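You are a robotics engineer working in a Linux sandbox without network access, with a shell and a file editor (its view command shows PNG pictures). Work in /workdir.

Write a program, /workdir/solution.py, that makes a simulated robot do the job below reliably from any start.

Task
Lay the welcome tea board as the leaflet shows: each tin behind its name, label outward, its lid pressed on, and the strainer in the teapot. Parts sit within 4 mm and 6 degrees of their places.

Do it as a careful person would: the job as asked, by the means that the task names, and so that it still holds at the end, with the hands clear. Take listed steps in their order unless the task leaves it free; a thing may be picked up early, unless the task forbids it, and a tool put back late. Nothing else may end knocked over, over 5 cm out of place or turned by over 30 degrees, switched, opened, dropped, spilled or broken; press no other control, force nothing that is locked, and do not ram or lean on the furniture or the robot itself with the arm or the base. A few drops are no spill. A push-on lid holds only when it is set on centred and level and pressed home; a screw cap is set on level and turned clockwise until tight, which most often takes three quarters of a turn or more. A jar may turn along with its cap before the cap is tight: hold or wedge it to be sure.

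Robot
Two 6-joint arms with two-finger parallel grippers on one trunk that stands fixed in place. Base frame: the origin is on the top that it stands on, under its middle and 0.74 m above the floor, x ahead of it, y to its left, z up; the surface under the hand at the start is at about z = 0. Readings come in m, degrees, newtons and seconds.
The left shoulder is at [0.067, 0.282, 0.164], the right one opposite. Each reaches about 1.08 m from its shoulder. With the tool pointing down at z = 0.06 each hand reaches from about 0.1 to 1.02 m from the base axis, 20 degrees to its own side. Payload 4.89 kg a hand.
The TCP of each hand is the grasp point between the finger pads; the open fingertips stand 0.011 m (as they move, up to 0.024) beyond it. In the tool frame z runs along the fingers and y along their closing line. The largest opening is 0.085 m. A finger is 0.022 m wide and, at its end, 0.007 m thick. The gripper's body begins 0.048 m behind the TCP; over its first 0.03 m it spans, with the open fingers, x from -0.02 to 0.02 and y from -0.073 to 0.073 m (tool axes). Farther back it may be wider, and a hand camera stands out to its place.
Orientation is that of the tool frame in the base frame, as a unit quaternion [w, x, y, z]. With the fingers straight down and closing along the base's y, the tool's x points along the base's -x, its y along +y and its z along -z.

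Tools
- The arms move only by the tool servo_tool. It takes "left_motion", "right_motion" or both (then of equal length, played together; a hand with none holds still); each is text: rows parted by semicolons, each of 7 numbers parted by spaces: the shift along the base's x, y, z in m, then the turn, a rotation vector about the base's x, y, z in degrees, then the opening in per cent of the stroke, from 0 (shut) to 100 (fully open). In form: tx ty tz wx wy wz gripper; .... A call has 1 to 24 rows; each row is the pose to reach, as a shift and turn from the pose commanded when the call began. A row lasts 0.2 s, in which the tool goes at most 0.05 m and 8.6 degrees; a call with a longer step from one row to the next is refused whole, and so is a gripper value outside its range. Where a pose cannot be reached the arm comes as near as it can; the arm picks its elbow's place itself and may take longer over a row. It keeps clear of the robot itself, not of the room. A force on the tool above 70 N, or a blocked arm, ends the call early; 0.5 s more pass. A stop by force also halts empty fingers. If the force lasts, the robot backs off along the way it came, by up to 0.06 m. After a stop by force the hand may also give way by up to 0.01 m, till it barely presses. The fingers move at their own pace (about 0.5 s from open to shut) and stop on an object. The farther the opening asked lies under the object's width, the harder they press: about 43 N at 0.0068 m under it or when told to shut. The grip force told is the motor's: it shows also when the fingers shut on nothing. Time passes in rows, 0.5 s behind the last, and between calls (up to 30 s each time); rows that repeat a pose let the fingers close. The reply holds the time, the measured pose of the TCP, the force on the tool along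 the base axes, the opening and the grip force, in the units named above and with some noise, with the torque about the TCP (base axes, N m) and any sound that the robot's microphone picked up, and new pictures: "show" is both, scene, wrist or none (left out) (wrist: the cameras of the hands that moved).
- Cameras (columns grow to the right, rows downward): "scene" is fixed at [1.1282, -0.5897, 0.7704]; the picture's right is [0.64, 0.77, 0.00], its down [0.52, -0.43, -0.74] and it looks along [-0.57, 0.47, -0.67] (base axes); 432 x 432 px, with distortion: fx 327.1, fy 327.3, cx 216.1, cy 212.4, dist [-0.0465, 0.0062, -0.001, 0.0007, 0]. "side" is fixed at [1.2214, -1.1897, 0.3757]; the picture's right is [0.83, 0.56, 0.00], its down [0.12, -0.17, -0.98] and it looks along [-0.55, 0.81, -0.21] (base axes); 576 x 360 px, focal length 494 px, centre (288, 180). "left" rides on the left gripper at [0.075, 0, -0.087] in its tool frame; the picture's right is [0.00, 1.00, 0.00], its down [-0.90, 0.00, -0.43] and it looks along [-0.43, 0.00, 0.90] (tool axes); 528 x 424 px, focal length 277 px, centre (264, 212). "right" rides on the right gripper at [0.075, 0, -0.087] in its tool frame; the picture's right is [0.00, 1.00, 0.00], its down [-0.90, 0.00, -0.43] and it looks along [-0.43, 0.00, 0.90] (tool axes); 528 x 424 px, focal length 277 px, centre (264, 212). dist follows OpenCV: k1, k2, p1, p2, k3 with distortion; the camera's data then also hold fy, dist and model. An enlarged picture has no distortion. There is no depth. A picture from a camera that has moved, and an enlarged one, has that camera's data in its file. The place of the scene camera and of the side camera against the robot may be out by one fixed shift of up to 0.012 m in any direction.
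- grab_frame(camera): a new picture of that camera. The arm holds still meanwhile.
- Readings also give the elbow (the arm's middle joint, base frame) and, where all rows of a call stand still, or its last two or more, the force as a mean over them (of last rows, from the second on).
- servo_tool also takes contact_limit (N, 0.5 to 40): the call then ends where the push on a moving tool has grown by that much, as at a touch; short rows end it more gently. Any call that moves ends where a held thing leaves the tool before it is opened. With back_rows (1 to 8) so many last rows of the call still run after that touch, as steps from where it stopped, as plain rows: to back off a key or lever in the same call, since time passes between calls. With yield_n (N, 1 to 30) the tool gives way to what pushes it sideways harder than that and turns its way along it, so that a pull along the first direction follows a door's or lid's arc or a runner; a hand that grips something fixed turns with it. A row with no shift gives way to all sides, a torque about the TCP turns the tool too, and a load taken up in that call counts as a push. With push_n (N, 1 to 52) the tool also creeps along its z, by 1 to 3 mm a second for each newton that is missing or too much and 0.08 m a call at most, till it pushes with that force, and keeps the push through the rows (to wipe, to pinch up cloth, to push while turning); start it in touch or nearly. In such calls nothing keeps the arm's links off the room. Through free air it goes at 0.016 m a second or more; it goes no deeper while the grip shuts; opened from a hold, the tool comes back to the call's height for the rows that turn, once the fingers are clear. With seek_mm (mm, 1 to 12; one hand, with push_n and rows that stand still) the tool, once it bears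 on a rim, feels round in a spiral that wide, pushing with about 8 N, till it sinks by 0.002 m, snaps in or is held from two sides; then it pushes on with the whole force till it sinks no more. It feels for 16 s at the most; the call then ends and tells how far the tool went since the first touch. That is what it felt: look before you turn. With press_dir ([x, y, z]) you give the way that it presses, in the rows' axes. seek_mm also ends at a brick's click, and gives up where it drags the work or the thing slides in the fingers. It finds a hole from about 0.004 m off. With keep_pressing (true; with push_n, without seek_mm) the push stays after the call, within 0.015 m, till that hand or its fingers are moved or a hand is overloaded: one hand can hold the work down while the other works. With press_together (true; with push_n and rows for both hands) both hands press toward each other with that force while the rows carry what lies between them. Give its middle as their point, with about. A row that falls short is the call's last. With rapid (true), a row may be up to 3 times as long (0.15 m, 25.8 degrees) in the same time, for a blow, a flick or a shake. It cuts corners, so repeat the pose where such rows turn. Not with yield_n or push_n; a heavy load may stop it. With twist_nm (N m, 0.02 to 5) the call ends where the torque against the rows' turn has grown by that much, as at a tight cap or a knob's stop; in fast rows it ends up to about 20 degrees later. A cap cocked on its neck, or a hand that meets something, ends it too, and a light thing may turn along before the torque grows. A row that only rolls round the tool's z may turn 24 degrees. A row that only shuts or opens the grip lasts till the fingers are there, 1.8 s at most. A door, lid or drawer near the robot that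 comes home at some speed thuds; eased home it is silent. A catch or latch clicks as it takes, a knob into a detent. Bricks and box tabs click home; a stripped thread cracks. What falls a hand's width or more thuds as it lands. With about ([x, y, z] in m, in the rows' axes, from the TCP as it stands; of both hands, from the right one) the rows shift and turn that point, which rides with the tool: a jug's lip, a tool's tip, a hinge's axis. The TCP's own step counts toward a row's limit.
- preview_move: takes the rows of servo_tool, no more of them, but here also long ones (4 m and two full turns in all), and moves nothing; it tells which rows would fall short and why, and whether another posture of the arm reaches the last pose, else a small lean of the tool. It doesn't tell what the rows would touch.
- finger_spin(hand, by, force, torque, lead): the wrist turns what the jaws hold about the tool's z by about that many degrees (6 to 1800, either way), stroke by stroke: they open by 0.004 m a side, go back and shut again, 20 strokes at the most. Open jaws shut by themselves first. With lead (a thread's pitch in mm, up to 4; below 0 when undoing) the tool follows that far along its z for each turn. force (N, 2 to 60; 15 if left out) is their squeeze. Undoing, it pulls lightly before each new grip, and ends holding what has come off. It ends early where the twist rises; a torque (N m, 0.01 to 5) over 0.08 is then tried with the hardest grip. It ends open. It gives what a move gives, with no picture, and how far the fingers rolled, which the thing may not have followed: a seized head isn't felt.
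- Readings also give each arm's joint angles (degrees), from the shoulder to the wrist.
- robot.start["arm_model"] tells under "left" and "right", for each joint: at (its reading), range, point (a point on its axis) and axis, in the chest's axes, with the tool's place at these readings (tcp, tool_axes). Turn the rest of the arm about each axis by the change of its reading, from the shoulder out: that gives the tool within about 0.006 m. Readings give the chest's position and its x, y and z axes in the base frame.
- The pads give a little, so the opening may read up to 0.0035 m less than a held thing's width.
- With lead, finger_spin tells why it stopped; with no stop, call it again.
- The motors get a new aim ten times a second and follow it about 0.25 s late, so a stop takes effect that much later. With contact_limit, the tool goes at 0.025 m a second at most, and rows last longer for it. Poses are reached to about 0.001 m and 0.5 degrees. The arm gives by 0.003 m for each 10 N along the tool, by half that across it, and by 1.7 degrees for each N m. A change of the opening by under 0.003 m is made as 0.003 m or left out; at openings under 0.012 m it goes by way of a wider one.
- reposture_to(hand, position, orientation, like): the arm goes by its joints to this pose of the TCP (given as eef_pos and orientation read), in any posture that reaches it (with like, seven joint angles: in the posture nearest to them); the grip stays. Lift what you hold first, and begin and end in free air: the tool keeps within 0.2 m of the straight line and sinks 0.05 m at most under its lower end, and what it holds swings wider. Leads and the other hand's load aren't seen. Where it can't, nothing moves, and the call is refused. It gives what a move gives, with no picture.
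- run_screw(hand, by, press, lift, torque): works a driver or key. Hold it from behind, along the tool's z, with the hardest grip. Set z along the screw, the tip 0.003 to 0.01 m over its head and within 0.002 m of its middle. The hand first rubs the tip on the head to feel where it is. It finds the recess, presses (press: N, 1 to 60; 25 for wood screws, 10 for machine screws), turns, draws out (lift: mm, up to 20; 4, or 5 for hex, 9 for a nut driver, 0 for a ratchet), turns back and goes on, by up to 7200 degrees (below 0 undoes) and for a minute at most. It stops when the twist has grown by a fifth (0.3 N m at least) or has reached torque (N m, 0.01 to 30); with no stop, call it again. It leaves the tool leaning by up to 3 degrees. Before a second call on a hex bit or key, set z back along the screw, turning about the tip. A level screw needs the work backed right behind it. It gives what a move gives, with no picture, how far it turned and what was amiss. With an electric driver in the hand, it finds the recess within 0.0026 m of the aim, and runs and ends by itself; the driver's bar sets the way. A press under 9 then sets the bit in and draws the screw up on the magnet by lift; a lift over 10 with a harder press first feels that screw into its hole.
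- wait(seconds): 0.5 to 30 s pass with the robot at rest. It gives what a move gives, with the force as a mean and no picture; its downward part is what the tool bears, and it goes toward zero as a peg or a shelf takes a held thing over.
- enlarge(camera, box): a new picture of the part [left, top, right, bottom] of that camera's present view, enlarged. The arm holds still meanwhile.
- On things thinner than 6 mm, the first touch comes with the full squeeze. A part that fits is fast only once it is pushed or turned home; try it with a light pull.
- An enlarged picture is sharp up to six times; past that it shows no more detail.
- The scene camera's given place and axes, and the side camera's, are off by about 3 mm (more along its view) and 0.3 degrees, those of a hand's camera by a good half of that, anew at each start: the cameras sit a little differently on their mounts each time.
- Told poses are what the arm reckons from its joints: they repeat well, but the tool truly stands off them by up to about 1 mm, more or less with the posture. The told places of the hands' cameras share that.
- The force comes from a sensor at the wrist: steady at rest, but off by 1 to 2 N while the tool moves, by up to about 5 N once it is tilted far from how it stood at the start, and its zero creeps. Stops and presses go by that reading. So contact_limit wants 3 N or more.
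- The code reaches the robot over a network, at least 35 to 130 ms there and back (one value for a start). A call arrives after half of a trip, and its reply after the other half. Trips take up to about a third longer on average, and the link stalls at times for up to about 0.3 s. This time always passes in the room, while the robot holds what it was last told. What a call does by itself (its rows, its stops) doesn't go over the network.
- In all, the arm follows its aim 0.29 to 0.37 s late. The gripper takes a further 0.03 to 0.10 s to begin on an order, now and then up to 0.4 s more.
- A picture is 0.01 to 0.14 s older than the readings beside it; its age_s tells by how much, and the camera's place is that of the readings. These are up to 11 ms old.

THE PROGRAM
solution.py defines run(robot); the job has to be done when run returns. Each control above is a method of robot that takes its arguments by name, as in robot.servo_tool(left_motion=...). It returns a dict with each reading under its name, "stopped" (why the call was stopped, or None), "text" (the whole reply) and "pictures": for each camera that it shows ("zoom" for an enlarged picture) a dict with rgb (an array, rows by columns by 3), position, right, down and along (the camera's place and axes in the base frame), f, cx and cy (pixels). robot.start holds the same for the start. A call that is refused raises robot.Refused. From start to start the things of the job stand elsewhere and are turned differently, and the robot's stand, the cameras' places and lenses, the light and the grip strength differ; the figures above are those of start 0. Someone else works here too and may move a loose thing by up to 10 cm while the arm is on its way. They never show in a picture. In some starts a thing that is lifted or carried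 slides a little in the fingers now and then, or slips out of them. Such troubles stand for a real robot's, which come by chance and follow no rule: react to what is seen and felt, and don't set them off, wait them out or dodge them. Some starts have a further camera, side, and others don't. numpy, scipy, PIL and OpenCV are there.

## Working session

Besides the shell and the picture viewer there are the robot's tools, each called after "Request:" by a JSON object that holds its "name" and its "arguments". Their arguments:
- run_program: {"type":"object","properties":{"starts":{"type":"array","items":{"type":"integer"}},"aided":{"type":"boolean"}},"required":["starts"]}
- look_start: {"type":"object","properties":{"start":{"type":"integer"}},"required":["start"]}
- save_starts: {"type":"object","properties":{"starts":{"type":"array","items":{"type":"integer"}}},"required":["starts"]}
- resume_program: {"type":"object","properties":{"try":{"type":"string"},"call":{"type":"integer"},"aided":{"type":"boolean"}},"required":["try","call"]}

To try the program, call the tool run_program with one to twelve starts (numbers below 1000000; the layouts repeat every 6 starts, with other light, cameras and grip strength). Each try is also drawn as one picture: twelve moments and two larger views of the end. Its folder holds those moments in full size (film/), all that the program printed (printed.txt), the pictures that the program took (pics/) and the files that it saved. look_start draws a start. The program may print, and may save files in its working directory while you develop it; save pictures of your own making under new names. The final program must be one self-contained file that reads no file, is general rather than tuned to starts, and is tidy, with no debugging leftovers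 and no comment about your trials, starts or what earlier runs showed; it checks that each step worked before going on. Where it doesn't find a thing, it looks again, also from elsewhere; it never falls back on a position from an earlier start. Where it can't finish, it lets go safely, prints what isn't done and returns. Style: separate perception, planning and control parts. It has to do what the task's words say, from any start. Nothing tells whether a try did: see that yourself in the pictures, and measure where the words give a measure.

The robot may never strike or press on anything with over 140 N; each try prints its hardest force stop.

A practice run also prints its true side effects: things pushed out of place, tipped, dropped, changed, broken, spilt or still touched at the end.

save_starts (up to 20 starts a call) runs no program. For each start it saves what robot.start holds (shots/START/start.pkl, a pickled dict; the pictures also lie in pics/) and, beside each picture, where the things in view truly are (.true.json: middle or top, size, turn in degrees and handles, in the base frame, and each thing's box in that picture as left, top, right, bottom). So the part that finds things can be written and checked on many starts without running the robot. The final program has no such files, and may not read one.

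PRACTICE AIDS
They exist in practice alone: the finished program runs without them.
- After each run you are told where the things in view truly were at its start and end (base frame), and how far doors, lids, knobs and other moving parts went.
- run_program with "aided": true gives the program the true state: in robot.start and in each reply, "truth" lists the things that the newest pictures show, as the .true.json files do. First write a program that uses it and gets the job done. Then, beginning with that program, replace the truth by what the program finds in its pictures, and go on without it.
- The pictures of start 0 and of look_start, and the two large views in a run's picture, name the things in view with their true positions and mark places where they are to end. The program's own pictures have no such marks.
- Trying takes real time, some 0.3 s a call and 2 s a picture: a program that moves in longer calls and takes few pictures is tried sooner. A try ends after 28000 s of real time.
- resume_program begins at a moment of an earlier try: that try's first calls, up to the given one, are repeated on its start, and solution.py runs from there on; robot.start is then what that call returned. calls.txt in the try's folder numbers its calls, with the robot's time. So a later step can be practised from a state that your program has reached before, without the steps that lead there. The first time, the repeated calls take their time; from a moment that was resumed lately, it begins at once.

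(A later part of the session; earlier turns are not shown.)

```bash
cd /workdir/my/src; cat d_planning.py
```

```text
# ======================================================================================
# Planning: poses and paths that keep the hand and the arm's links clear
# ======================================================================================

class Trouble(Exception):
    """A step did not work."""


def arm_spheres(side, tool):
    """Spheres (x, y, z, radius) along the arm's links with the elbow up; None beyond its reach."""
    mirror = np.array([1.0, -SIDES[side], 1.0])
    along, camera_side = tool.R[:, 2] * mirror, tool.R[:, 0] * mirror
    base, wrist = np.array([60.0, -420.0, 164.0]), tool.p * mirror - 242 * along
    dx, dy, _ = wrist - base
    if math.hypot(dx, dy) < 180:
        return None
    swing = math.atan2(dy, dx) - math.asin(134 / math.hypot(dx, dy))
    ahead, inward, up = turn(z=math.degrees(swing)).T
    knuckle = wrist - 100 * unit(np.cross(along, inward))
    out, rise = (knuckle - base) @ ahead, (knuckle - base) @ up
    span = math.hypot(out, rise)
    wrist_at_limit = abs(along @ inward) > 0.85 or camera_side @ unit(wrist - knuckle) > 0.97
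    if wrist_at_limit or not 170 < span < 800:
        return None
    lean = math.atan2(out, rise) - math.acos((425 ** 2 + span ** 2 - 392 ** 2) / (850 * span))
    elbow = base + 425 * (ahead * math.sin(lean) + up * math.cos(lean))
    links = [(base + 38 * inward, base + 158 * inward, 60),
             (base + 138 * inward, elbow + 138 * inward, 52),
             (elbow + 27 * inward, elbow + 147 * inward, 55),
             (elbow + 7 * inward, knuckle - 127 * inward, 40),
             (knuckle - 147 * inward, knuckle, 40), (knuckle, wrist, 42),
             (wrist, wrist + 100 * along, 42)]
    spheres = []
    for a, b, radius in links:
        centres = np.linspace(a, b, math.ceil(math.dist(a, b) / 25) + 1) * mirror
        spheres.append(np.c_[centres, np.full(len(centres), radius)])
    return np.vstack(spheres)


def arm_room(side, tool, blocks):
    spheres = arm_spheres(side, tool)
    if spheres is None:
        return -100.0
    return float((distance_to(blocks, spheres[:, :3]) - spheres[:, 3]).min())


BODY_POINTS = np.vstack([block.skin(22) for block in HAND_BODY])


@functools.lru_cache(maxsize=None)
def hand_points(gap):
    return np.vstack([block.skin(10) for block in finger_blocks(gap)] + [BODY_POINTS])


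def hand_room(tool, points, blocks, above=-np.inf):
    """The room around points of the hand; those under a height count as if they were at it."""
    near = [block for block in blocks if block.distance(tool.p) < 320]
    return float(min(distance_to(near, np.maximum(tool(points), (-np.inf, -np.inf, above))).min(),
                     100))


def shortfall(room, wanted):
    """A cost that grows as the room falls below what is wanted, and steeply on contact."""
    return 20 * max(0.0, 1 - room / wanted) ** 2 + 20 * max(0.0, 1 - room)


def lean_of(tool):
    """The angle between the fingers and straight down."""
    return 180 - tool.tilt


def looks_down(tool):
    """Whether the hand's camera sees what is under the fingers."""
    return lean_of(tool) < 30


def change_of_lean(a, b):
    return turn_vector(turn(z=-b.yaw) @ b.R @ a.R.T @ turn(z=a.yaw))


def between(a, b, share):
    """A pose on the way from a to b. The wrist cannot spin freely, so yaw never wraps."""
    lean = turn(*(share * change_of_lean(a, b))) @ turn(z=-a.yaw) @ a.R
    return Pose(a.p + share * (b.p - a.p), turn(z=a.yaw + share * (b.yaw - a.yaw)) @ lean)


def poses_along(waypoints, step, angle):
    """Poses from the first waypoint (left out) to the last, at most a step and an angle apart."""
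    poses = []
    for a, b in zip(waypoints, waypoints[1:]):
        rotation = math.hypot(b.yaw - a.yaw, *change_of_lean(a, b))
        count = math.ceil(max(math.dist(a.p, b.p) / step, rotation / angle, 0.01))
        poses += [between(a, b, (i + 1) / count) for i in range(count)]
    return poses


def passing_height(start, end, points, blocks, margin):
    """The lowest height of the TCP at which the hand and its load pass over everything."""
    path = [start] + poses_along([start, end], 25, 12)
    swept = np.vstack([pose.at_height(0)(points) for pose in path])
    height = TRAY_RIM + margin - swept[:, 2].min()
    for block in blocks:
        if block.pose.tilt < 1:
            flat = np.c_[swept[:, :2], np.full(len(swept), block.pose.p[2])]
            over = block.distance(flat) < 12
            if over.any():
                top = block.pose.p[2] + block.half[2]
                height = max(height, top + margin - swept[over, 2].min())
    leaning = [block for block in blocks if block.pose.tilt >= 1]
    while distance_to(leaning, swept + (0, 0, height)).min() < 6 and height < 400:
        height += 15
    return height


def sides_for(point, goal_y=0.0):
    """The arms, with the handier one for a point first."""
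    return sorted(SIDES, key=lambda side: -SIDES[side] * (point[1] + goal_y / 2 + 60))


def take_nearest(part, parts):
    """Of the like parts that still wait, let this step take the one nearest to its place."""
    waiting = [other for other in parts
               if other.name == part.name and other.seat and not other.in_place]
    nearest = min(waiting, key=lambda other: math.dist(other.pose.p, part.goal.p), default=part)
    (part.seat, part.carrier), (nearest.seat, nearest.carrier) = (
        (nearest.seat, nearest.carrier), (part.seat, part.carrier))


def grasp_pose(grip, yaw, pitch):
    """The tool's pose, in a part's frame, with the pads centred on the part's axis."""
    tips = grip.tips + 7 * abs(math.sin(math.radians(pitch)))
    contact = min(grip.shape.height - tips, 30) / 2
    behind_tips = min(contact / (math.cos(math.radians(pitch)) + 1e-6), max(contact, 11))
    R = attitude(yaw, pitch)
    return Pose((0, 0, tips + contact) - R[:, 2] * (fingertip(grip.width) - behind_tips), R)


@functools.lru_cache(maxsize=None)
def grasps(grip):
    """The grasps of a grip in which only the pads touch the part."""
    points = hand_points(grip.width)
    palm = points[points[:, 2] < fingertip(grip.width) - 50]
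    poses = [grasp_pose(grip, yaw, pitch) for pitch in range(-90, 91, 6) for yaw in grip.yaws]
    return [pose for pose in poses if distance_to(grip.shape.bulk, pose(palm)).min() > 0]


@dataclass
class Transfer:
    """How one arm moves a part from origin to a seat on a carrier; hold is its pose in the hand."""
    side: str
    part: Part
    grip: Grip
    origin: Pose
    hold: Pose
    seat: Pose
    carrier: Thing = None

    @property
    def target(self):
        return self.carrier.pose @ self.seat if self.carrier else self.seat

    def tool_for(self, pose):
        return pose @ self.hold.inverse()

    def tool_over(self, pose):
        """Like tool_for, but raised until the open fingers are clear of the part."""
        tool = self.tool_for(pose)
        top = pose(self.part.shape.skin)[:, 2].max()
        return tool.raised(top + 25 - tool(hand_points(self.grip.opening))[:, 2].min())


class TransferPlanner:
    """Chooses how one arm takes a part and sets it down, by the room and the lean of the hand.

    Each plan gives a transfer, or None if there is none. least_room applies toward other parts.
    """
    STEEPEST_TAKE, STEEPEST_GIVE, STEEPEST_IN_SIGHT, WORST_COST = 67, 91, 25, 120

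    def __init__(self, scene, part, side, grip, least_room):
        self.scene, self.part, self.side, self.grip = scene, part, side, grip
        self.least_room = least_room
        self.blocks, self.firm = scene.blocks(part) + WALLS, scene.blocks(*scene.parts) + WALLS
        self.points = hand_points(self.grip.opening)
        self.costs = {}

    def to_its_place(self):
        part = self.part
        if part.fallen or not part.facing_known:
            return None
        return self._best([part.place.spun(spin) for spin in part.spins], part.support,
                          self.STEEPEST_IN_SIGHT)

    def to_stand_elsewhere(self, shunned=()):
        """Stand the part somewhere roomy; a spoon stands only in its holder."""
        shape, holder = self.part.shape, self.scene.holder
        if shape is SPOON:
            slots = [slot for slot in HOLDER_SLOTS
                     if holder.seat and self.scene.has_room(shape, holder.pose @ slot, holder)]
            return self._best([slot.spun(spin) for slot in slots for spin in (0, 180)], holder)
        spots = self._free_spots(np.hypot(*shape.skin[:, :2].T).max(), shunned)
        return self._best([Pose(spot).spun(spin) for spot in spots for spin in range(0, 360, 30)])

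    def to_lie_handily(self):
        """Lay a fallen part somewhere roomy with its top toward the robot, to be stood up next."""
        shape = self.part.shape
        if not self.part.fallen:
            return None
        spots = self._free_spots(np.linalg.norm(shape.skin - shape.middle, axis=1).max(), ())
        return self._best([shape.resting(turn(y=-90) @ turn(z=roll), spot)
                           for spot in spots for roll in range(0, 360, shape.period or 180)])

    def _free_spots(self, radius, shunned):
        """Some level places, roomy and near to the part but well away from the shunned blocks."""
        spots = np.array([self.scene.ground((x, y))
                          for x in range(350, 676, 25) for y in range(-560, 461, 20)])
        spots = spots[(distance_to(self.blocks, spots + (0, 0, 4)) > radius + 8)
                      & (distance_to(shunned, spots) > radius + 90)]
        merit = (np.minimum(distance_to(self.blocks, spots + (0, 0, 70)), 110)
                 - np.linalg.norm(spots - self.part.middle, axis=1) / 5)
        chosen = []
        for spot in spots[np.argsort(-merit)]:
            if len(chosen) < 6 and all(math.dist(spot, other) > 60 for other in chosen):
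                chosen.append(spot)
        return chosen

    def _best(self, seats, carrier=None, steepest=STEEPEST_GIVE):
        best, least = None, self.WORST_COST
        for take in self._takes():
            if self._lean_cost(take) >= least:
                break
            taking = self._cost(take) + 15 * sum(distance < 8 and angle < 15 for distance, angle
                                                 in map(take.offset_to, self.part.failed_grasps))
            if taking >= least:
                continue
            for seat in seats:
                transfer = Transfer(self.side, self.part, self.grip, self.part.pose,
                                    take.inverse() @ self.part.pose, seat, carrier)
                give = transfer.tool_for(transfer.target)
                total = taking + abs(take.yaw - give.yaw) / 150
                if lean_of(give) > steepest or total + self._lean_cost(give) >= least:
                    continue
                total += self._cost(give)
                if total < least:
                    total += self._way_cost(take, give)
                if total < least:
                    best, least = transfer, total
        return best

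    def _takes(self):
        """The tool's poses on the part, the steepest first; the fingertips stay on the ground."""
        takes = [self.part.pose @ grasp for grasp in grasps(self.grip)]
        tips = square_around(np.zeros(3), 11, self.grip.opening / 2, [fingertip(self.grip.opening)])
        return sorted((take.raised(max(0, self.scene.level(take.p) - 2.5 - take(tips)[:, 2].min()))
                       for take in takes
                       if lean_of(take) < self.STEEPEST_TAKE and abs(take.R[2, 1]) < 0.45),
                      key=self._lean_cost)

    @staticmethod
    def _lean_cost(tool):
        camera_below = tool.R[2, 0] < -0.01
        return (0.2 * lean_of(tool) + (lean_of(tool) / 45) ** 4 + 0.05 * camera_below
                + 40 * tool.R[2, 1] ** 2 + (tool.yaw / 110) ** 4 + 500 * (abs(tool.yaw) > 172))

    def _cost(self, tool):
        key = tuple(np.round(np.r_[tool.p, 100 * tool.R.ravel()]))
        if key not in self.costs:
            above = self.scene.level(tool.p) + 8
            room = hand_room(tool, self.points, self.blocks, above)
            blocked = room < 0 and hand_room(tool, self.points, self.firm, above) < 0
            self.costs[key] = (self._lean_cost(tool) + shortfall(room, 2 * self.grip.slack)
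                               + shortfall(hand_room(tool, BODY_POINTS, [TABLE]) - TRAY_FLOOR, 15)
                               + 3 * shortfall(self._links_room(tool), 25)
                               + self.WORST_COST * (blocked or room < self.least_room))
        return self.costs[key]

    def _links_room(self, tool):
        """Only behind a leaning hand do the links come as low as the parts."""
        blocks = self.scene.fixed() if looks_down(tool) else self.blocks
        return arm_room(self.side, tool, blocks + [TABLE])

    def _way_cost(self, take, give):
        """The cost of the tightest place on the way from a level hand to take, give and back."""
        take, give = (tool.at_height(max(tool.p[2] + 50, 190)) for tool in (take, give))
        level = Pose((480, SIDES[self.side] * 150, 250), attitude(0))
        way = poses_along([level, take, give, level], 60, 15)
        return shortfall(min(min(self._links_room(tool), hand_room(tool, BODY_POINTS, WALLS))
                             for tool in way), 15)


def squared(pose, yaw):
    """A round thing's pose spun to a yaw or, if it leans, so that its y is level."""
    x, y, _ = pose.R[:, 2]
    azimuth = math.degrees(math.atan2(y, x)) if pose.tilt > 1 else yaw
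    return Pose(pose.p, turn(z=azimuth) @ turn(y=pose.tilt * (pose.tilt > 1)))


def first_transfer(scene, part, plan, least_room):
    """The transfer that a plan gives with the first arm and grip that can do it, or None."""
    goal = part.goal if part.support.seat else part.pose
    if not part.shape.period:
        part.seen_at(squared(part.pose, goal.yaw))
    planners = (TransferPlanner(scene, part, side, grip, least_room)
                for side in sides_for(part.middle, goal.p[1]) for grip in part.grips)
    return next(filter(None, map(plan, planners)), None)


def uppermost(scene, part):
    """The first of the things that have to come off a part before it is taken, or the part."""
    riders = [other for other in scene.parts if other.carrier is part and not other.snapped]
    return uppermost(scene, riders[0]) if riders else part


def plan_transfer(scene, part):
    """Move a part to its place; failing that, put it or what hinders it somewhere roomier.

    The fingers may brush a neighbour only where none of this can be done without.
    """
    def gap_to(other):
        return distance_to(other.blocks(), part.pose(part.shape.skin)).min()

    def out_of_the_way(planner):
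        return planner.to_stand_elsewhere(part.blocks())

    top = uppermost(scene, part)
    choices = [(part, TransferPlanner.to_its_place)] if top is part else []
    choices += [(top, TransferPlanner.to_stand_elsewhere), (top, TransferPlanner.to_lie_handily)]
    loose = [other for other in scene.parts if other is not part and other.carrier is None]
    choices += [(other, out_of_the_way)
                for other in sorted(loose, key=gap_to) if gap_to(other) < 45]
    for least_room, (moved, plan) in itertools.product((1, -3), choices):
        if transfer := first_transfer(scene, moved, plan, least_room):
            return transfer
    raise Trouble(f'there is no room to move the {part.name}')


def viewing_pose(side, eye, target, yaw, fixed):
    """The tool's pose that shows target above the fingers, from eye or as near to it as fits."""
    def from_place(place):
        ahead = turn(z=yaw)[:, 0] @ (place - target)
        R = attitude(yaw, 9 + math.degrees(math.atan2(ahead, place[2] - target[2])))
        return Pose(place - R @ CAMERA_IN_TOOL.p, R)

    def room(pose):
        return min(arm_room(side, pose, fixed), hand_room(pose, hand_points(FULL_GAP), fixed))

    roomy = np.array([420, SIDES[side] * 200, eye[2]])
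    shares = np.linspace(0, 1, 11)
    poses = [from_place(eye + share * (roomy - eye)) for share in shares]
    return poses[np.argmin([shortfall(room(pose), 30) for pose in poses] + 12 * shares)]


def resting_pose(side, fixed):
    """A pose high on the arm's own side, as far out as its links have room."""
    poses = [Pose((x, SIDES[side] * y, 330), attitude(0))
             for x in (450, 500, 550) for y in range(160, 341, 30)]
    return min(poses,
               key=lambda pose: shortfall(arm_room(side, pose, fixed), 40) - abs(pose.p[1]) / 60)


def plan_leaflet_push(side, start, leaflet, distance, blocks):
    """Waypoints for shut fingers to push the leaflet by its edge on this side toward the other."""
    outward = SIDES[side] * leaflet.R[:, 1]
    edge = (leaflet @ CARD)((0, SIDES[side] * CARD_HALF_WIDTH, 0.47 * CARD_HEIGHT))
    points = hand_points(0.0)
    behind_tips = points[points[:, 2] < -15]

    def room(pose, shift):
        around = blocks + LEAFLET.blocks_at(leaflet.shifted(-shift * outward))
        return min(arm_room(side, pose, around), hand_room(pose, behind_tips, around))

    def plan(lean, inward, yaw):
        R = leaflet.R @ turn(x=SIDES[side] * inward) @ turn(y=lean) @ attitude(yaw)
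        thickness = 14 if yaw == 0 else 11
        touching = Pose(edge - R[:, 2] * (fingertip(0) - 16) + thickness * outward, R)
        beside, pushed = touching.shifted(18 * outward), touching.shifted(-distance * outward)
        free = pushed.shifted(15 * outward)
        way_in = [start, beside.shifted(-110 * R[:, 2]), beside]
        way_out = [free, free.shifted(-110 * R[:, 2])]
        rooms = [room(pose, 0) for pose in poses_along(way_in, 60, 20)]
        rooms += [room(between(touching, pushed, share), share * distance) for share in (0, 0.5, 1)]
        rooms += [room(pose, distance) for pose in way_out]
        return min(*rooms, 15) - 0.1 * inward - 0.01 * abs(yaw), way_in[1:], pushed, way_out

    merit, *path = max((plan(*choice) for choice in itertools.product(
        (25, 35, 45, 55), (0, 10, 20, 30), (-90, 0, 90))), key=lambda result: result[0])
    if merit < -5:
        raise Trouble('there is no room to push the leaflet')
    return path
```

```bash
cd /workdir/my/src; cat e_control.py f_looking.py
```

```text
# ======================================================================================
# Control: the arms' moves, grips and cameras
# ======================================================================================

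class Slipped(Trouble):
    """A part has left the fingers."""

    def __init__(self, part):
        super().__init__(f'the {part.name} slipped out of the fingers')
        self.part = part


class Link:
    """The robot and its latest readings, shared by both arms."""

    def __init__(self, robot):
        self.robot, self.readings, self.sounds = robot, dict(robot.start), []

    def call(self, control, **arguments):
        try:
            reply = getattr(self.robot, control)(**arguments)
        except self.robot.Refused as refusal:
            raise Trouble(f'{control} was refused: {refusal}') from refusal
        self.readings.update(reply)
        self.sounds.append(str(reply.get('heard', '')))
        return reply

    def heard(self, sound):
        """Whether the microphone has picked up a sound since this was last asked."""
        sounds, self.sounds = self.sounds, []
        return any(sound in text for text in sounds)


class Arm:
    """Moves in straight lines, feels for contact and takes pictures.

    The fingers keep to opening unless they grip. load is the transfer of the part in them.
    """
    ROWS_PER_CALL = 20

    def __init__(self, link, side):
        self.link, self.side = link, side
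        self.opening, self.gripping, self.load = FULL_GAP, False, None
        self.mount = Pose()

    def _reading(self, name):
        return np.array(self.link.readings[f'{self.side}_{name}'], float)

    @property
    def pose(self):
        rotation = Rotation.from_quat(np.roll(self._reading('orientation'), -1))
        return Pose(self._reading('eef_pos') * 1000, rotation.as_matrix())

    @property
    def gap(self):
        return float(self._reading('finger_gap')) * 1000

    def outline(self):
        """Points on the hand and on what it holds, in the tool frame."""
        if self.load is None:
            return hand_points(round(self.opening))
        return np.vstack([hand_points(round(self.gap)), self.load.hold(self.load.part.shape.skin)])

    def _play(self, poses, **options):
        """Run through the poses, one row each; gives why the robot stopped early, if it did."""
        stroke = 0 if self.gripping else 100 * self.opening / FULL_GAP
        for first in range(0, len(poses), self.ROWS_PER_CALL):
            start = self.pose
            rows = [(*(pose.p - start.p) / 1000, *turn_vector(pose.R @ start.R.T), stroke)
                    for pose in poses[first:first + self.ROWS_PER_CALL]]
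            text = '; '.join(' '.join(f'{value:.5f}' for value in row) for row in rows)
            reply = self.link.call('servo_tool', **{f'{self.side}_motion': text}, **options)
            if self.load:
                self._follow_load()
            if reply['stopped']:
                return reply['stopped']
        return None

    def _follow_load(self):
        part = self.load.part
        part.put(self.pose @ self.load.hold)
        if self.gap < self.load.grip.width / 2:
            self.load = None
            raise Slipped(part)

    def move(self, *waypoints):
        """Go through free air, pausing at each waypoint so that no corner is cut."""
        poses, target = [], waypoints[-1]
        for a, b in zip((self.pose,) + waypoints, waypoints):
            if max(a.offset_to(b)) > 0.3 or b is target:
                poses += poses_along([a, b], 30, 7) + [b]
        stopped = self._play(poses)
        if not stopped and self.pose.offset_to(target)[0] > 4:
            stopped = self._play(poses_along([self.pose, target], 30, 7) + [target])
        distance, angle = self.pose.offset_to(target)
        if stopped or distance > 15 or angle > 5:
            raise Trouble(f'the {self.side} arm did not arrive: {stopped or "no way there"}')

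    def settle(self, pose):
        """Take out what is left of the error to a pose."""
        for _ in range(2):
            distance, angle = self.pose.offset_to(pose)
            if distance > 0.5 or angle > 0.4:
                self.move(pose)

    def feel(self, target, limit, gentle=0.0):
        """Go to target, the last gentle mm slowly; True if something pushed back on the way."""
        start = self.pose
        distance = start.offset_to(target)[0]
        slow_from = between(start, target, max(0.0, 1 - gentle / (distance + 1e-9)))
        poses = poses_along([start, slow_from], 40, 4) if distance > gentle else []
        poses += poses_along([slow_from, target], max(1.6, gentle / 14), 4) if gentle else []
        return bool(self._play(poses + [target], contact_limit=limit))

    def press(self, force):
        """Push along the fingers for a moment, and come back."""
        start = self.pose
        self._play([start] * 8, push_n=force)
        self.move(start.raised(12))

    def weigh(self):
        """The downward force on the hand at rest."""
        self.link.call('wait', seconds=0.5)
        return -self._reading('mean force')[2]

    def grip(self):
        self.gripping = True
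        self._play([self.pose] * 3)

    def let_go(self):
        self.gripping, self.load = False, None
        self._play([self.pose] * 3)

    def look(self, points=None):
        """A view from the hand's camera, enlarged to just hold the points if some are given."""
        frame = None if points is None else self._frame_around(points)
        if frame:
            picture = self.link.call('enlarge', camera=self.side, box=frame)['pictures']['zoom']
        else:
            picture = self.link.call('grab_frame', camera=self.side)['pictures'][self.side]
        return View(picture, self.pose, self.gap, self.mount)

    def _frame_around(self, points):
        """The part of the picture that holds the points; None if that is nearly all of it."""
        q = (self.pose @ CAMERA_IN_TOOL).local(points)
        pixels = CAMERA_SIZE / 2 + CAMERA_FOCAL * q[:, :2] / np.maximum(q[:, 2:], 20)
        low, high = (np.clip(corner, 0, CAMERA_SIZE) for corner in (pixels.min(0), pixels.max(0)))
        share = max(*(high - low) / CAMERA_SIZE, 0.25)
        if share > 0.94:
            return None
        half = share * CAMERA_SIZE / 2
        middle = np.clip((low + high) / 2, half, CAMERA_SIZE - half)
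        return [int(round(value)) for value in (*(middle - half), *(middle + half))]


class Mover:
    """Takes the arms about the scene, one at a time and over the things on the table."""
    CLEAR_HEIGHT = 190

    def __init__(self, robot, scene):
        self.link, self.scene = Link(robot), scene
        self.arms = {side: Arm(self.link, side) for side in SIDES}
        self.active = None

    def use(self, side, more=()):
        """The arm on one side, with the other one out of its way and clear of some more blocks."""
        if self.active is not self.arms[side] or more:
            self.park(next(arm for arm in self.arms.values() if arm.side != side), more)
        self.active = self.arms[side]
        return self.active

    def park(self, arm, more=()):
        self.travel(arm, resting_pose(arm.side, self.scene.fixed() + list(more)))

    def travel(self, arm, target):
        """Go up, across and down, feeling the way down among the things."""
        start = arm.pose
        if arm.load:
            blocks, margin = self.scene.blocks(arm.load.part), max(22, arm.load.grip.overlap)
        else:
            blocks, margin = self.scene.blocks(), 18
        height = passing_height(start, target, arm.outline(), blocks, margin)
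        if arm.load is None and math.dist(start.p[:2], target.p[:2]) > 20:
            height = max(height, self.CLEAR_HEIGHT)
        arm.move(*(pose.at_height(max(pose.p[2], height)) for pose in (start, target)))
        if target.p[2] < height and arm.feel(target, 6):
            raise Trouble(f'the {arm.side} hand met something on its way down')

    def look_at(self, arm, target, offset, yaw=0, points=None):
        self.travel(arm, viewing_pose(arm.side, target + offset, target, yaw, self.scene.fixed()))
        return arm.look(points)


# ======================================================================================
# Looking around: taking the cameras to where they show what is not known yet
# ======================================================================================

class Lookout:
    """Finds things, and looks again from elsewhere when a view does not show them."""
    TRAY_DISTANCE, AREA_REACH = 370, 220

    def __init__(self, mover, scene):
        self.mover, self.scene = mover, scene

    def find_leaflet(self, arm):
        R, mirror = attitude(0, 40), np.array([1, SIDES[arm.side], 1])
        for eye in ((400, 80, 520), (470, 130, 520), (440, 30, 460)):
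            arm.move(Pose(eye * mirror - R @ CAMERA_IN_TOOL.p, R))
            if self.scene.find_fixture(self.scene.leaflet, [arm.look()], Pose((280, 0, 0)),
                                       (90, 200, 0, 0, 0, 20), 0.5):
                return
        raise Trouble('the leaflet is not to be seen')

    def find_board(self, arm):
        for x, y, height in ((460, -60, 480), (520, -140, 420), (520, 60, 420)):
            centre = np.array([x, y, BOARD_TOP])
            view = self.mover.look_at(arm, centre, (0, 0, height),
                                      points=square_around(centre, 200, 290))
            if self.scene.find_fixture(self.scene.board, [view], Pose((470, -50, 0)),
                                       (130, 200, 0, 0, 0, 30), 0.4):
                return view
        raise Trouble('the board is not to be seen')

    def follow_board(self, arm):
        """The view from where the hand is, if it confirms the board; else find the board anew."""
        view = arm.look()
        if self.scene.confirm_board([view]):
            return view
        self.find_board(arm)
        return None

    def calibrate(self, arm):
        """Learn how the hand's camera sits on its mount, from three views of the board."""
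        board = self.scene.board
        for _ in range(3):
            views = [self.find_board(arm)]
            centre = board.pose((0, 0, BOARD_TOP))
            views += [self.mover.look_at(arm, centre, (0, 0, 290), yaw) for yaw in (90, -90)]
            match, correction = Matcher(BOARD, views).calibrate(board.pose)
            if all(Matcher(BOARD, [view]).locate(match.pose, [0] * 6).support > 0.35
                   for view in views):
                board.put(match.pose)
                arm.mount = arm.mount @ correction
                return views
        raise Trouble(f'the {arm.side} camera does not agree with itself')

    def area(self, side):
        """The middle of the table beside the board; side is 1, -1, or 0 for the board's own."""
        return np.array([490, self.scene.board.pose.p[1] + side * self.TRAY_DISTANCE, 0])

    def survey(self, centre, reach):
        arm = self.mover.use(sides_for(centre)[0])
        points, inward = square_around(centre, reach, reach, (0, 60)), -SIDES[arm.side]
        views = [self.mover.look_at(arm, centre - (40, 0, 0), offset, points=points)
                 for offset in ((70, 40 * inward, 520), (190, 80 * inward, 430))]
        return Survey(views, centre, reach)

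    def take_stock(self):
        """Find the board, read its names, and find the trays and the parts on them."""
        scene, surveys = self.scene, []
        for side, sign in SIDES.items():
            board_views = self.calibrate(self.mover.use(side))
            survey = self.survey(self.area(sign), self.AREA_REACH)
            scene.find_fixture(scene.trays[side], survey.views, Pose(survey.centre),
                               (100, 100, 0, 0, 0, 30), 0.3)
            surveys.append(survey)
        scene.parts = leaflet_steps(scene.board, plate_paints(board_views, scene.board.pose))
        scene.find_standing(surveys)

    def search(self, thing):
        """Look for a thing around where it was last, then all over the table; True if found."""
        last_seen = thing.last_seen
        for sighting in self._sightings(thing):
            thing.put(*sighting)
            if self.examine(thing):
                return True
            thing.last_seen = last_seen
        return False

    def _sightings(self, thing):
        areas = [(self.area(side), self.AREA_REACH) for side in (1, -1, 0)]
        if thing.last_seen is not None:
            areas.sort(key=lambda area: math.dist(area[0], thing.last_seen))
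            areas.insert(0, (thing.last_seen * (1, 1, 0), 150))
        if thing.shape is SPOON:
            yield from self.scene.free_slots(thing)
        for centre, reach in areas:
            survey = self.survey(centre, reach)
            self.recheck(survey.views)
            yield from self.scene.sightings(thing, survey)

    def recheck(self, views):
        for thing in self.scene.doubtful(views):
            self.examine(thing)

    def examine(self, part):
        """Measure a part from three sides and close by; it is lost if that does not show it."""
        scene, arm = self.scene, self.mover.use(sides_for(part.middle)[0])
        views = [self.mover.look_at(arm, part.middle, offset, points=part.corners(20))
                 for offset in ((-20, 120, 270), (-20, -120, 270), (130, 0, 260))]
        if scene.level(part.middle) > TRAY_FLOOR:
            self.follow_board(arm)
        if scene.measure(part, views):
            scene.read_labels(views)
        else:
            scene.lose(part)
        return part.seat is not None

    def read_label(self, tin):
        """Look at one face of a tin after the other until one shows the label."""
        arm, views = self.mover.use(sides_for(tin.middle)[0]), []
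        for yaw in range(0, 360, 90):
            if not tin.label_seen:
                offset = turn(z=tin.pose.yaw + yaw) @ (170, 0, 300)
                views.append(self.mover.look_at(arm, tin.pose.p, offset, points=tin.corners(30)))
                self.scene.read_labels(views)

    def review(self):
        """Look over the whole board, so that what has left its place is noticed."""
        arm, board = self.mover.active, self.scene.board
        views = [self.find_board(arm)]
        views.append(self.mover.look_at(arm, board.middle, (180, 0, 330), points=board.corners(30)))
        self.recheck(views)
```

```bash
cd /workdir/my/src; cat g_job.py; cat ../dbg.py ../fault.py ../lib.py
```

```text
# ======================================================================================
# The job
# ======================================================================================

class Handler:
    """Takes a part, carries it and sets it down, checking each step by sight or by touch."""
    SIDESTEPS = [(0, 0), (0, 0), (2, 0), (-2, 0), (0, 2), (0, -2)]

    def __init__(self, mover, lookout, scene):
        self.mover, self.lookout, self.scene = mover, lookout, scene

    def move(self, part):
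        """Bring a part to its place, or else make the move that lets it be taken better."""
        arm, transfer = self.approach(part)
        self.pick_up(arm, transfer)
        if transfer.carrier is None:
            self.put_down(arm, transfer.target)
        else:
            self.set_in_place(arm, transfer)
        if transfer.carrier is None or not looks_down(arm.pose):
            self.lookout.examine(transfer.part)
        else:
            self.inspect(arm, transfer.part)

    def approach(self, part):
        """Bring an open hand over a part, and plan anew if the part has shifted meanwhile."""
        scene = self.scene
        for _ in range(3):
            transfer = plan_transfer(scene, part)
            arm, taken = self.mover.use(transfer.side), transfer.part
            arm.opening = transfer.grip.opening
            self.mover.travel(arm, transfer.tool_over(taken.pose))
            watched = scene.holder if taken.carrier is scene.holder else taken
            if not scene.confirm(watched, [arm.look(watched.corners(22))], (12, 12, 0, 0, 0, 8),
                                 0.22 if taken.fallen else 0.35):
                scene.lose(watched)
                raise Trouble(f'the {taken.name} is not where it was')
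            if math.dist(transfer.origin.p, taken.pose.p) < 5:
                return arm, transfer
        raise Trouble(f'the {part.name} does not keep still')

    def pick_up(self, arm, transfer):
        part, grip = transfer.part, transfer.grip
        grasp = transfer.tool_for(part.pose)
        part.failed_grasps += (grasp,)
        arm.settle(transfer.tool_over(part.pose))
        unladen = arm.weigh()
        if arm.feel(grasp, 6) and math.dist(arm.pose.p, grasp.p) > 4:
            raise Trouble(f'the fingers met something at the {part.name}')
        arm.grip()
        if not max(grip.width - 4.5, grip.width / 2) < arm.gap < grip.width + 2.5:
            raise Trouble(f'the fingers closed to {arm.gap:.0f} mm on the {part.name}')
        pose = (arm.pose @ transfer.hold).at_height(part.pose.p[2])
        if part.shape is not SPOON and not part.fallen:
            match = locate_gripped(grip, arm.look(part.corners(12)), pose, self.scene.blocks(part))
            if match.support < 0.25:
                raise Trouble(f'the {part.name} is not between the fingers')
            pose = match.pose
        transfer.hold = arm.pose.inverse() @ pose
        arm.load, part.snapped = transfer, False
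        arm.feel(arm.pose.raised(35 if part.shape is SPOON else 15), 20)
        if arm.weigh() - unladen > grip.weight + 2.3:
            arm.feel(grasp, 10)
            self.release(arm, pose)
            raise Trouble(f'something else comes up with the {part.name}')
        part.failed_grasps = ()

    def set_in_place(self, arm, transfer):
        """Lower the part into its place by feel; where it sits on a rim, lift it and aim again."""
        part = transfer.part
        depth, allowance = (3, 1.5) if part.snaps else (-12, part.entry / 2)

        def tool_at(height, aside=(0, 0)):
            tool = transfer.tool_for(transfer.target)
            return tool.shifted(turn(z=tool.yaw) @ (*aside, height))

        for aside in self.SIDESTEPS:
            self.mover.travel(arm, tool_at(part.entry + max(30, transfer.grip.overlap)))
            if looks_down(arm.pose) and not self.take_aim(arm, transfer):
                continue
            above = tool_at(part.entry + 6, aside)
            if arm.feel(above, 6):
                continue
            arm.settle(above)
            arm.feel(tool_at(depth, aside), 7, gentle=part.entry + 6 - depth)
            if arm.pose.p[2] - tool_at(max(depth, 0)).p[2] < allowance:
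                self.release(arm, transfer.target, transfer.carrier)
                return
        raise Trouble(f'the {part.name} does not go into its place')

    def take_aim(self, arm, transfer):
        """Measure the place and the part in the fingers; False if the hand had to go and look."""
        scene, part = self.scene, transfer.part
        view = self.lookout.follow_board(arm)
        if view is None:
            return False
        if part.support is not scene.board:
            if not scene.confirm(part.support, [view], (4, 4, 0, 0, 0, 3)):
                scene.lose(part.support)
                raise Trouble(f'the {part.support.name} is not where it was')
        corners = part.corners(8)
        view = arm.look(np.vstack([corners, corners - (0, 0, transfer.grip.overlap)]))
        match = locate_held(transfer.grip, view, transfer.hold)
        if match.support < (0.15 if part.shape is SPOON else 0.25):
            raise Trouble(f'the {part.name} is not to be seen in the hand')
        transfer.hold = view.tool.inverse() @ match.pose
        return True

    def put_down(self, arm, pose):
        """Carry the load over a pose, if that can be done, and lower it until it bears."""
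        transfer = arm.load
        height = max(30, transfer.grip.overlap)
        try:
            self.mover.travel(arm, transfer.tool_for(pose).raised(height))
        except Trouble:
            if arm.load is None:
                raise
        part = transfer.part
        drop = part.pose(part.shape.skin)[:, 2].min() - self.scene.level(part.middle) + 10
        arm.feel(arm.pose.raised(-drop), 5, gentle=40)
        self.release(arm, part.shape.resting(part.pose.R, self.scene.ground(part.middle)))

    @staticmethod
    def release(arm, pose, carrier=None):
        """Let go and lift the hand. Leaning fingers open wider, to pass up along the part."""
        transfer = arm.load
        transfer.part.put(pose, carrier)
        if not looks_down(arm.pose):
            arm.opening = min(arm.opening + 16, FULL_GAP)
        arm.let_go()
        arm.move(arm.pose.at_height(transfer.tool_over(pose).p[2]))

    def inspect(self, arm, part):
        self.lookout.follow_board(arm)
        spans = (5, 5, 4, 0, 0, part.shape.twist)
        if not self.scene.confirm(part, [arm.look(part.corners(20))], spans):
            self.lookout.examine(part)

    def press_home(self, lid):
        """Press on the lid's middle with shut fingers until it is heard to snap."""
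        arm = self.mover.active
        top = lid.pose((0, 0, lid.shape.height))
        touching = Pose(top + (0, 0, fingertip(0)), attitude(arm.pose.yaw))
        arm.opening = 0.0
        self.mover.travel(arm, touching.raised(20))
        for force in (30, 42):
            if not lid.snapped:
                arm.feel(touching.raised(-3), 3, gentle=15)
                arm.press(force)
                lid.snapped = arm.link.heard('snap')
        arm.opening = GRIPS[lid.name].opening
        arm.move(touching.raised(25))
        if not lid.snapped:
            raise Trouble(f'the {lid.name} was not heard to snap on')


class Job:
    """Works through the leaflet's steps, always on the first one that is not done."""
    PASSES, EFFORTS, SEARCHES = 2, 6, 5
    BETWEEN_THE_ARMS = -3
    UNSEEN_THINGS = [box((330, 750), (-600, 500), (0, 150))]

    def __init__(self, robot):
        self.scene = Scene()
        self.mover = Mover(robot, self.scene)
        self.lookout = Lookout(self.mover, self.scene)
        self.handler = Handler(self.mover, self.lookout, self.scene)
        self.efforts, self.searches = collections.Counter(), collections.Counter()
        self.leaflet_home = None

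    def prepare(self):
        """The upper arms would meet the leaflet, unless it stands between them for the time."""
        self.lookout.find_leaflet(self.mover.arms['right'])
        self.leaflet_home = self.scene.leaflet.pose.p[1]
        self.slide_leaflet(self.BETWEEN_THE_ARMS, self.UNSEEN_THINGS)
        self.lookout.take_stock()

    def slide_leaflet(self, y, blocks):
        leaflet = self.scene.leaflet
        for _ in range(4):
            shift = (y - leaflet.pose.p[1]) / leaflet.pose.R[1, 1]
            if abs(shift) < 10:
                return
            side = 'right' if shift > 0 else 'left'
            arm = self.mover.use(side, LEAFLET.blocks_at(leaflet.pose @ Pose((0, shift, 0))))
            start = Pose((470, SIDES[side] * 140, 350), attitude(0, 20))
            way_in, pushed, way_out = plan_leaflet_push(side, start, leaflet.pose, abs(shift),
                                                        WALLS + blocks)
            self.mover.travel(arm, start)
            arm.opening = 0.0
            arm.move(way_in[0])
            if not arm.feel(way_in[1], 6):
                arm.feel(pushed, 15)
            arm.move(*(pose.shifted(arm.pose.p - pushed.p) for pose in way_out), start)
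            arm.opening = FULL_GAP
            self.lookout.find_leaflet(arm)
        raise Trouble('the leaflet does not slide')

    def lay_board(self):
        for _ in range(self.PASSES):
            if self.next_part():
                self.lay_parts()
                self.attempt(self.lookout.review)
                self.efforts.clear()

    def next_part(self):
        return next((part for part in self.scene.parts
                     if not part.laid and self.efforts[part] < self.EFFORTS
                     and (part.support is self.scene.board or part.support.laid)), None)

    def lay_parts(self):
        while part := self.next_part():
            self.efforts[part] += 1
            if not self.attempt(self.advance, part):
                self.attempt(self.recover, part)

    def attempt(self, step, *arguments):
        """Take a step; False if it failed. No failure may keep the hands from letting go."""
        try:
            step(*arguments)
        except Exception as trouble:
            print(f'trouble: {trouble}')
            if isinstance(trouble, Slipped):
                self.scene.lose(trouble.part)
            return False
        return True

    def advance(self, part):
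        """Do what a part needs next. No part is carried while another's place is unknown."""
        for thing in self.scene.missing():
            if thing.seat is None and self.searches[thing] < self.SEARCHES:
                self.searches[thing] += 1
                if not self.lookout.search(thing):
                    self.searches[thing] += 2
        if part.support.seat is None:
            return
        take_nearest(part, self.scene.parts)
        if part.carrier is part.support and not part.in_place:
            self.lookout.examine(part)
        if part.seat is None:
            return
        if not part.facing_known and not part.fallen:
            self.lookout.read_label(part)
        if not part.in_place:
            self.handler.move(part)
        if part.in_place and not part.laid:
            self.handler.press_home(part)

    def recover(self, part):
        self.free_hands()
        self.lookout.find_board(self.mover.active)
        if part.seat:
            self.lookout.examine(part)

    def free_hands(self):
        for arm in self.mover.arms.values():
            if arm.load:
                self.attempt(self.handler.put_down, arm, arm.load.origin)
            if arm.gripping:
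                arm.let_go()

    def restore_leaflet(self):
        if self.leaflet_home is not None:
            arm = self.mover.active or self.mover.arms['right']
            self.mover.park(arm)
            self.lookout.find_leaflet(arm)
            known = self.scene.blocks(self.scene.leaflet)
            self.slide_leaflet(self.leaflet_home, known if self.scene.parts else self.UNSEEN_THINGS)

    def carry_out(self):
        """Gives what is not done."""
        if self.attempt(self.prepare):
            self.lay_board()
        self.attempt(self.free_hands)
        undone = [f'laying the {part.name}' for part in self.scene.parts if not part.laid]
        if not self.scene.parts:
            undone.append('laying the board')
        if not self.attempt(self.restore_leaflet):
            undone.append('putting the leaflet back')
        for arm in self.mover.arms.values():
            self.attempt(self.mover.park, arm)
        return undone


def run(robot):
    undone = Job(robot).carry_out()
    print('not done: ' + ', '.join(undone) if undone else 'the tea board is laid')

# ---------------------------------------------------------------- development only
import pickle as _pk, time as _tm, traceback as _tb
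_D={'calls':0,'views':[],'fits':[],'truth':[]};_log=open('dbg.txt','w');_CAP=750
def _say(*a): print(_D['calls'],*a,file=_log,flush=True)
def _f(p): return f"({p.p[0]:.1f},{p.p[1]:.1f},{p.p[2]:.1f}|{p.yaw:.1f},t{p.tilt:.1f})"
def _pp(p): return None if p is None else (p.p,p.R)
def _name(sh):
    for k,v in list(globals().items())+[('TIN_'+k,v) for k,v in TINS.items()]:
        if v is sh and k.split('_')[0].isupper(): return k
_call=Link.call
def _c(self,control,**a):
    _D['calls']+=1
    if _D['calls']>_CAP: raise SystemExit('dev cap')
    try: r=_call(self,control,**a)
    except Exception as e: _say('REFUSED',e);raise
    if r.get('truth'): _D['truth'].append((_D['calls'],r['truth']))
    odd=[l for l in r.get('text','').split('\n') if any(w in l for w in('leant','sound','heard','click','thud','short','blocked'))]
    if odd or (r.get('stopped') and 'changed by as mu' not in r['stopped']): _say('  *',(r.get('stopped') or '')[:150],'|',' / '.join(odd)[:230])
    if control=='servo_tool' and len(a)>1:
        h='left' if 'left_motion' in a else 'right'
        _say('   feel',{k:v for k,v in a.items() if 'motion' not in k},'STOP' if r.get('stopped') else '','z %.1f'%(r[h+'_eef_pos'][2]*1e3),'F',np.round(r[h+'_ft_force'],1),'gap %.1f'%(r[h+'_finger_gap']*1e3))
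    if control=='wait': _say('   wait',r['left_mean force'],r['right_mean force'])
    return r
Link.call=_c
_vi=View.__init__
def _v(self,picture,tool,gap,mount):
    _vi(self,picture,tool,gap,mount);self.id=_D['calls'];_D['views'].append(dict(id=self.id,tool=_pp(tool),gap=gap,mount=_pp(mount)))
View.__init__=_v
_loc=Matcher.locate
def _l(self,guess,spans,frame=None):
    m=_loc(self,guess,spans,frame);n=_name(self.shape);fr=frame or Pose(guess(self.shape.middle))
    _D['fits'].append(dict(shape=n,call=_D['calls'],views=[v.id for v in self.views],guess=_pp(guess),spans=spans,frame=_pp(frame),blocks=[(_pp(b.pose),b.half,b.corner) for b in self.blocks],pose=_pp(m.pose),support=m.support,paint=m.paint))
    d=np.r_[fr.local(m.pose(guess.local(fr.p))),turn_vector(fr.R.T@m.pose.R@guess.R.T@fr.R)]
    if m.support>.4 or not _D.get('quiet'): _say('  fit',n,_f(m.pose),'d',' '.join(f'{x:.1f}' for x in d),f's{m.support:.2f} p{m.paint:.2f}')
    return m
Matcher.locate=_l
def _trace(cls,name):
    f=getattr(cls,name)
    def g(self,*a,**k):
        _say(name,*[x.name if isinstance(x,Thing) else x.side if isinstance(x,Arm) else x.part.name if isinstance(x,Transfer) else '' for x in a])
        return f(self,*a,**k)
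    setattr(cls,name,g)
for _k,_ns in {Job:('slide_leaflet','advance','recover'),Handler:('pick_up','take_aim','put_down','inspect','press_home'),Lookout:('survey','search','examine','read_label','review','find_board'),Scene:('lose','tumbled')}.items():
    for _n in _ns: _trace(_k,_n)
def _hush(name):
    f=getattr(Scene,name)
    def g(self,*a):
        _D['quiet']=1
        try: return f(self,*a)
        finally: _D['quiet']=0
    setattr(Scene,name,g)
for _n in ('standing','tumbled','find_fixture'): _hush(_n)
_pt=plan_transfer
def plan_transfer(scene,part):
    t0=_tm.process_time();t=_pt(scene,part);a,b=t.tool_for(t.origin),t.tool_for(t.target)
    _say(f'plan {part.name} {t.side} {"place" if t.carrier else "FREE"} {_f(t.origin)}>{_f(t.target)} yaw {a.yaw:.0f}>{b.yaw:.0f} lean {lean_of(a):.0f}>{lean_of(b):.0f} {_tm.process_time()-t0:.1f}s');return t
_rel=Handler.release
def _r(arm,pose,carrier=None):
    _say('release',arm.load.part.name,'short %.1f'%(arm.pose.p[2]-arm.load.tool_for(pose).p[2]));_rel(arm,pose,carrier)
Handler.release=staticmethod(_r)
_ti=Trouble.__init__
def _t(self,*a): _ti(self,*a);_say('RAISE',*a)
Trouble.__init__=_t
_att=Job.attempt
def _a(self,step,*x):
    def w(*y):
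        try: step(*y)
        except Trouble: raise
        except Exception: _say('Error BUG',_tb.format_exc());raise
    return _att(self,w,*x)
Job.attempt=_a
_run=run
def run(robot):
    t=_tm.process_time()
    try: _run(robot)
    except BaseException: _say(_tb.format_exc());raise
    finally: _say('END cpu %.0f'%(_tm.process_time()-t));_pk.dump(_D,open('dbg.pkl','wb'))
_mv=Arm.move
def _m(self,*w):
    sc=_D.get('scene')
    if sc and sc.leaflet.seat:
        way=poses_along([self.pose,*w],50,15);rooms=[arm_room(self.side,p,sc.fixed()+[TABLE]) for p in way];i=int(np.argmin(rooms))
        if rooms[i]<8: _say('TIGHT',self.side,_f(way[i]),'%.0f'%rooms[i])
    return _mv(self,*w)
Arm.move=_m
_si=Scene.__init__
def _s(self): _si(self);_D['scene']=self
Scene.__init__=_s
_dump=_pk.dump
def _d(D,f): D.pop('scene',0);_dump(D,f)
class _pk: dump=staticmethod(_d)

# ---------------------------------------------------------------- development only: let parts go in mid-carry
import zlib as _zl
_F={'done':set()};_P=0.2;_CAP=1000
_pl=Arm._play
def _drop(self,poses,**o):
    if not self.load or o or len(poses)<8 or self.load.part in _F['done']: return _pl(self,poses,**o)
    if 'rng' not in _F: _F['rng']=np.random.default_rng(_zl.crc32(self.link.robot.start['pictures']['scene']['rgb'].tobytes()))
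    r=_F['rng'];part=self.load.part;_F['done'].add(part)
    if r.random()>(0.6 if part.shape is SPOON else _P): return _pl(self,poses,**o)
    k=int(r.integers(1,min(len(poses)-1,21)));start=self.pose
    rows=[(*(p.p-start.p)/1000,*turn_vector(p.R@start.R.T),0 if i<k else 100*self.opening/FULL_GAP) for i,p in enumerate(poses[:k+2])]
    self.link.call('servo_tool',**{self.side+'_motion':'; '.join(' '.join(f'{v:.5f}' for v in row) for row in rows)})
    part.put(self.pose@self.load.hold);_say('FAULT',part.name,_f(part.pose),f'row {k}/{len(poses)}')
    self.load=None
    raise Slipped(part)
Arm._play=_drop
import glob,json,pickle,sys,time
sys.path.insert(0,'/workdir/my')
from sheet import sheet
for f in sorted(glob.glob('/workdir/my/src/[a-g]_*.py')): exec(compile(open(f).read(),f,'exec'))
np.set_printoptions(precision=2,suppress=True,linewidth=170)
def old_view(e,mount=None):
    return View(e['pic'],Pose(e['pose'][0]*1e3,e['pose'][1]),e['gap']*1e3,mount or Pose())
def paint_view(v,items=(),k=1,gamma=.6):
    im=(255*(np.clip(v.tone,0,255)/255)**gamma).astype('u1');im[(v.unmasked==0)&(cv2.dilate(v.unmasked,np.ones((3,3)))>0)]=(255,0,255)
    im=cv2.resize(im,None,fx=k,fy=k,interpolation=cv2.INTER_CUBIC)
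    for it in items:
        sh,pose=it[:2];P,_=Matcher(sh,[v],it[2] if len(it)>2 else ()).outlines(pose)[0]
        for u,w in v.project(pose(P)): cv2.circle(im,(int(((u+.5)*k-.5)*16),int(((w+.5)*k-.5)*16)),12,(0,255,255),-1,cv2.LINE_AA,4)
    return im
def fmt(p): return f"({p.p[0]:.1f},{p.p[1]:.1f},{p.p[2]:.1f}|{p.yaw:.1f},t{p.tilt:.1f})"
import os
def P_(t): return None if t is None else Pose(*t)
def shape_named(n): return TINS[n[4:]] if n[4:] in TINS else globals()[n]
class Run:
    def __init__(s,d):
        s.d=d if os.path.isdir(d) else sorted(glob.glob(f'/workdir/runs/{d}*'))[-1];s.D=pickle.load(open(s.d+'/dbg.pkl','rb'));s.V={v['id']:v for v in s.D['views']};s.ids=list(s.V)
    def pic(s,i):
        f=sorted([f for f in glob.glob(f'{s.d}/pics/*.png') if '/000_' not in f],key=lambda f:int(os.path.basename(f).split('_')[0]))[s.ids.index(i)];p=json.load(open(f[:-3]+'json'));p['rgb']=cv2.imread(f)[...,::-1].copy();return p
    def view(s,i,mount=None):
        v=s.V[i];w=View(s.pic(i),P_(v['tool']),v['gap'],mount or P_(v['mount']));w.id=i;return w
    def matcher(s,f): return Matcher(shape_named(f['shape']),[s.view(i) for i in f['views']],[Block(P_(b[0]),b[1],b[2]) for b in f['blocks']])
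    def show(s,ids,cols=4,out='/workdir/my/z.png',k=1,fits=True):
        ims=[]
        for i in ids:
            im=paint_view(s.view(i),[(shape_named(f['shape']),P_(f['pose']),[Block(P_(b[0]),b[1],b[2]) for b in f['blocks']]) for f in s.D['fits'] if i in f['views'] and fits],k)
            cv2.putText(im,f'{os.path.basename(s.d)} {i}',(4,16),0,.5,(255,255,0),1);ims.append(im)
        if out: sheet(ims,cols,out)
        return ims
```

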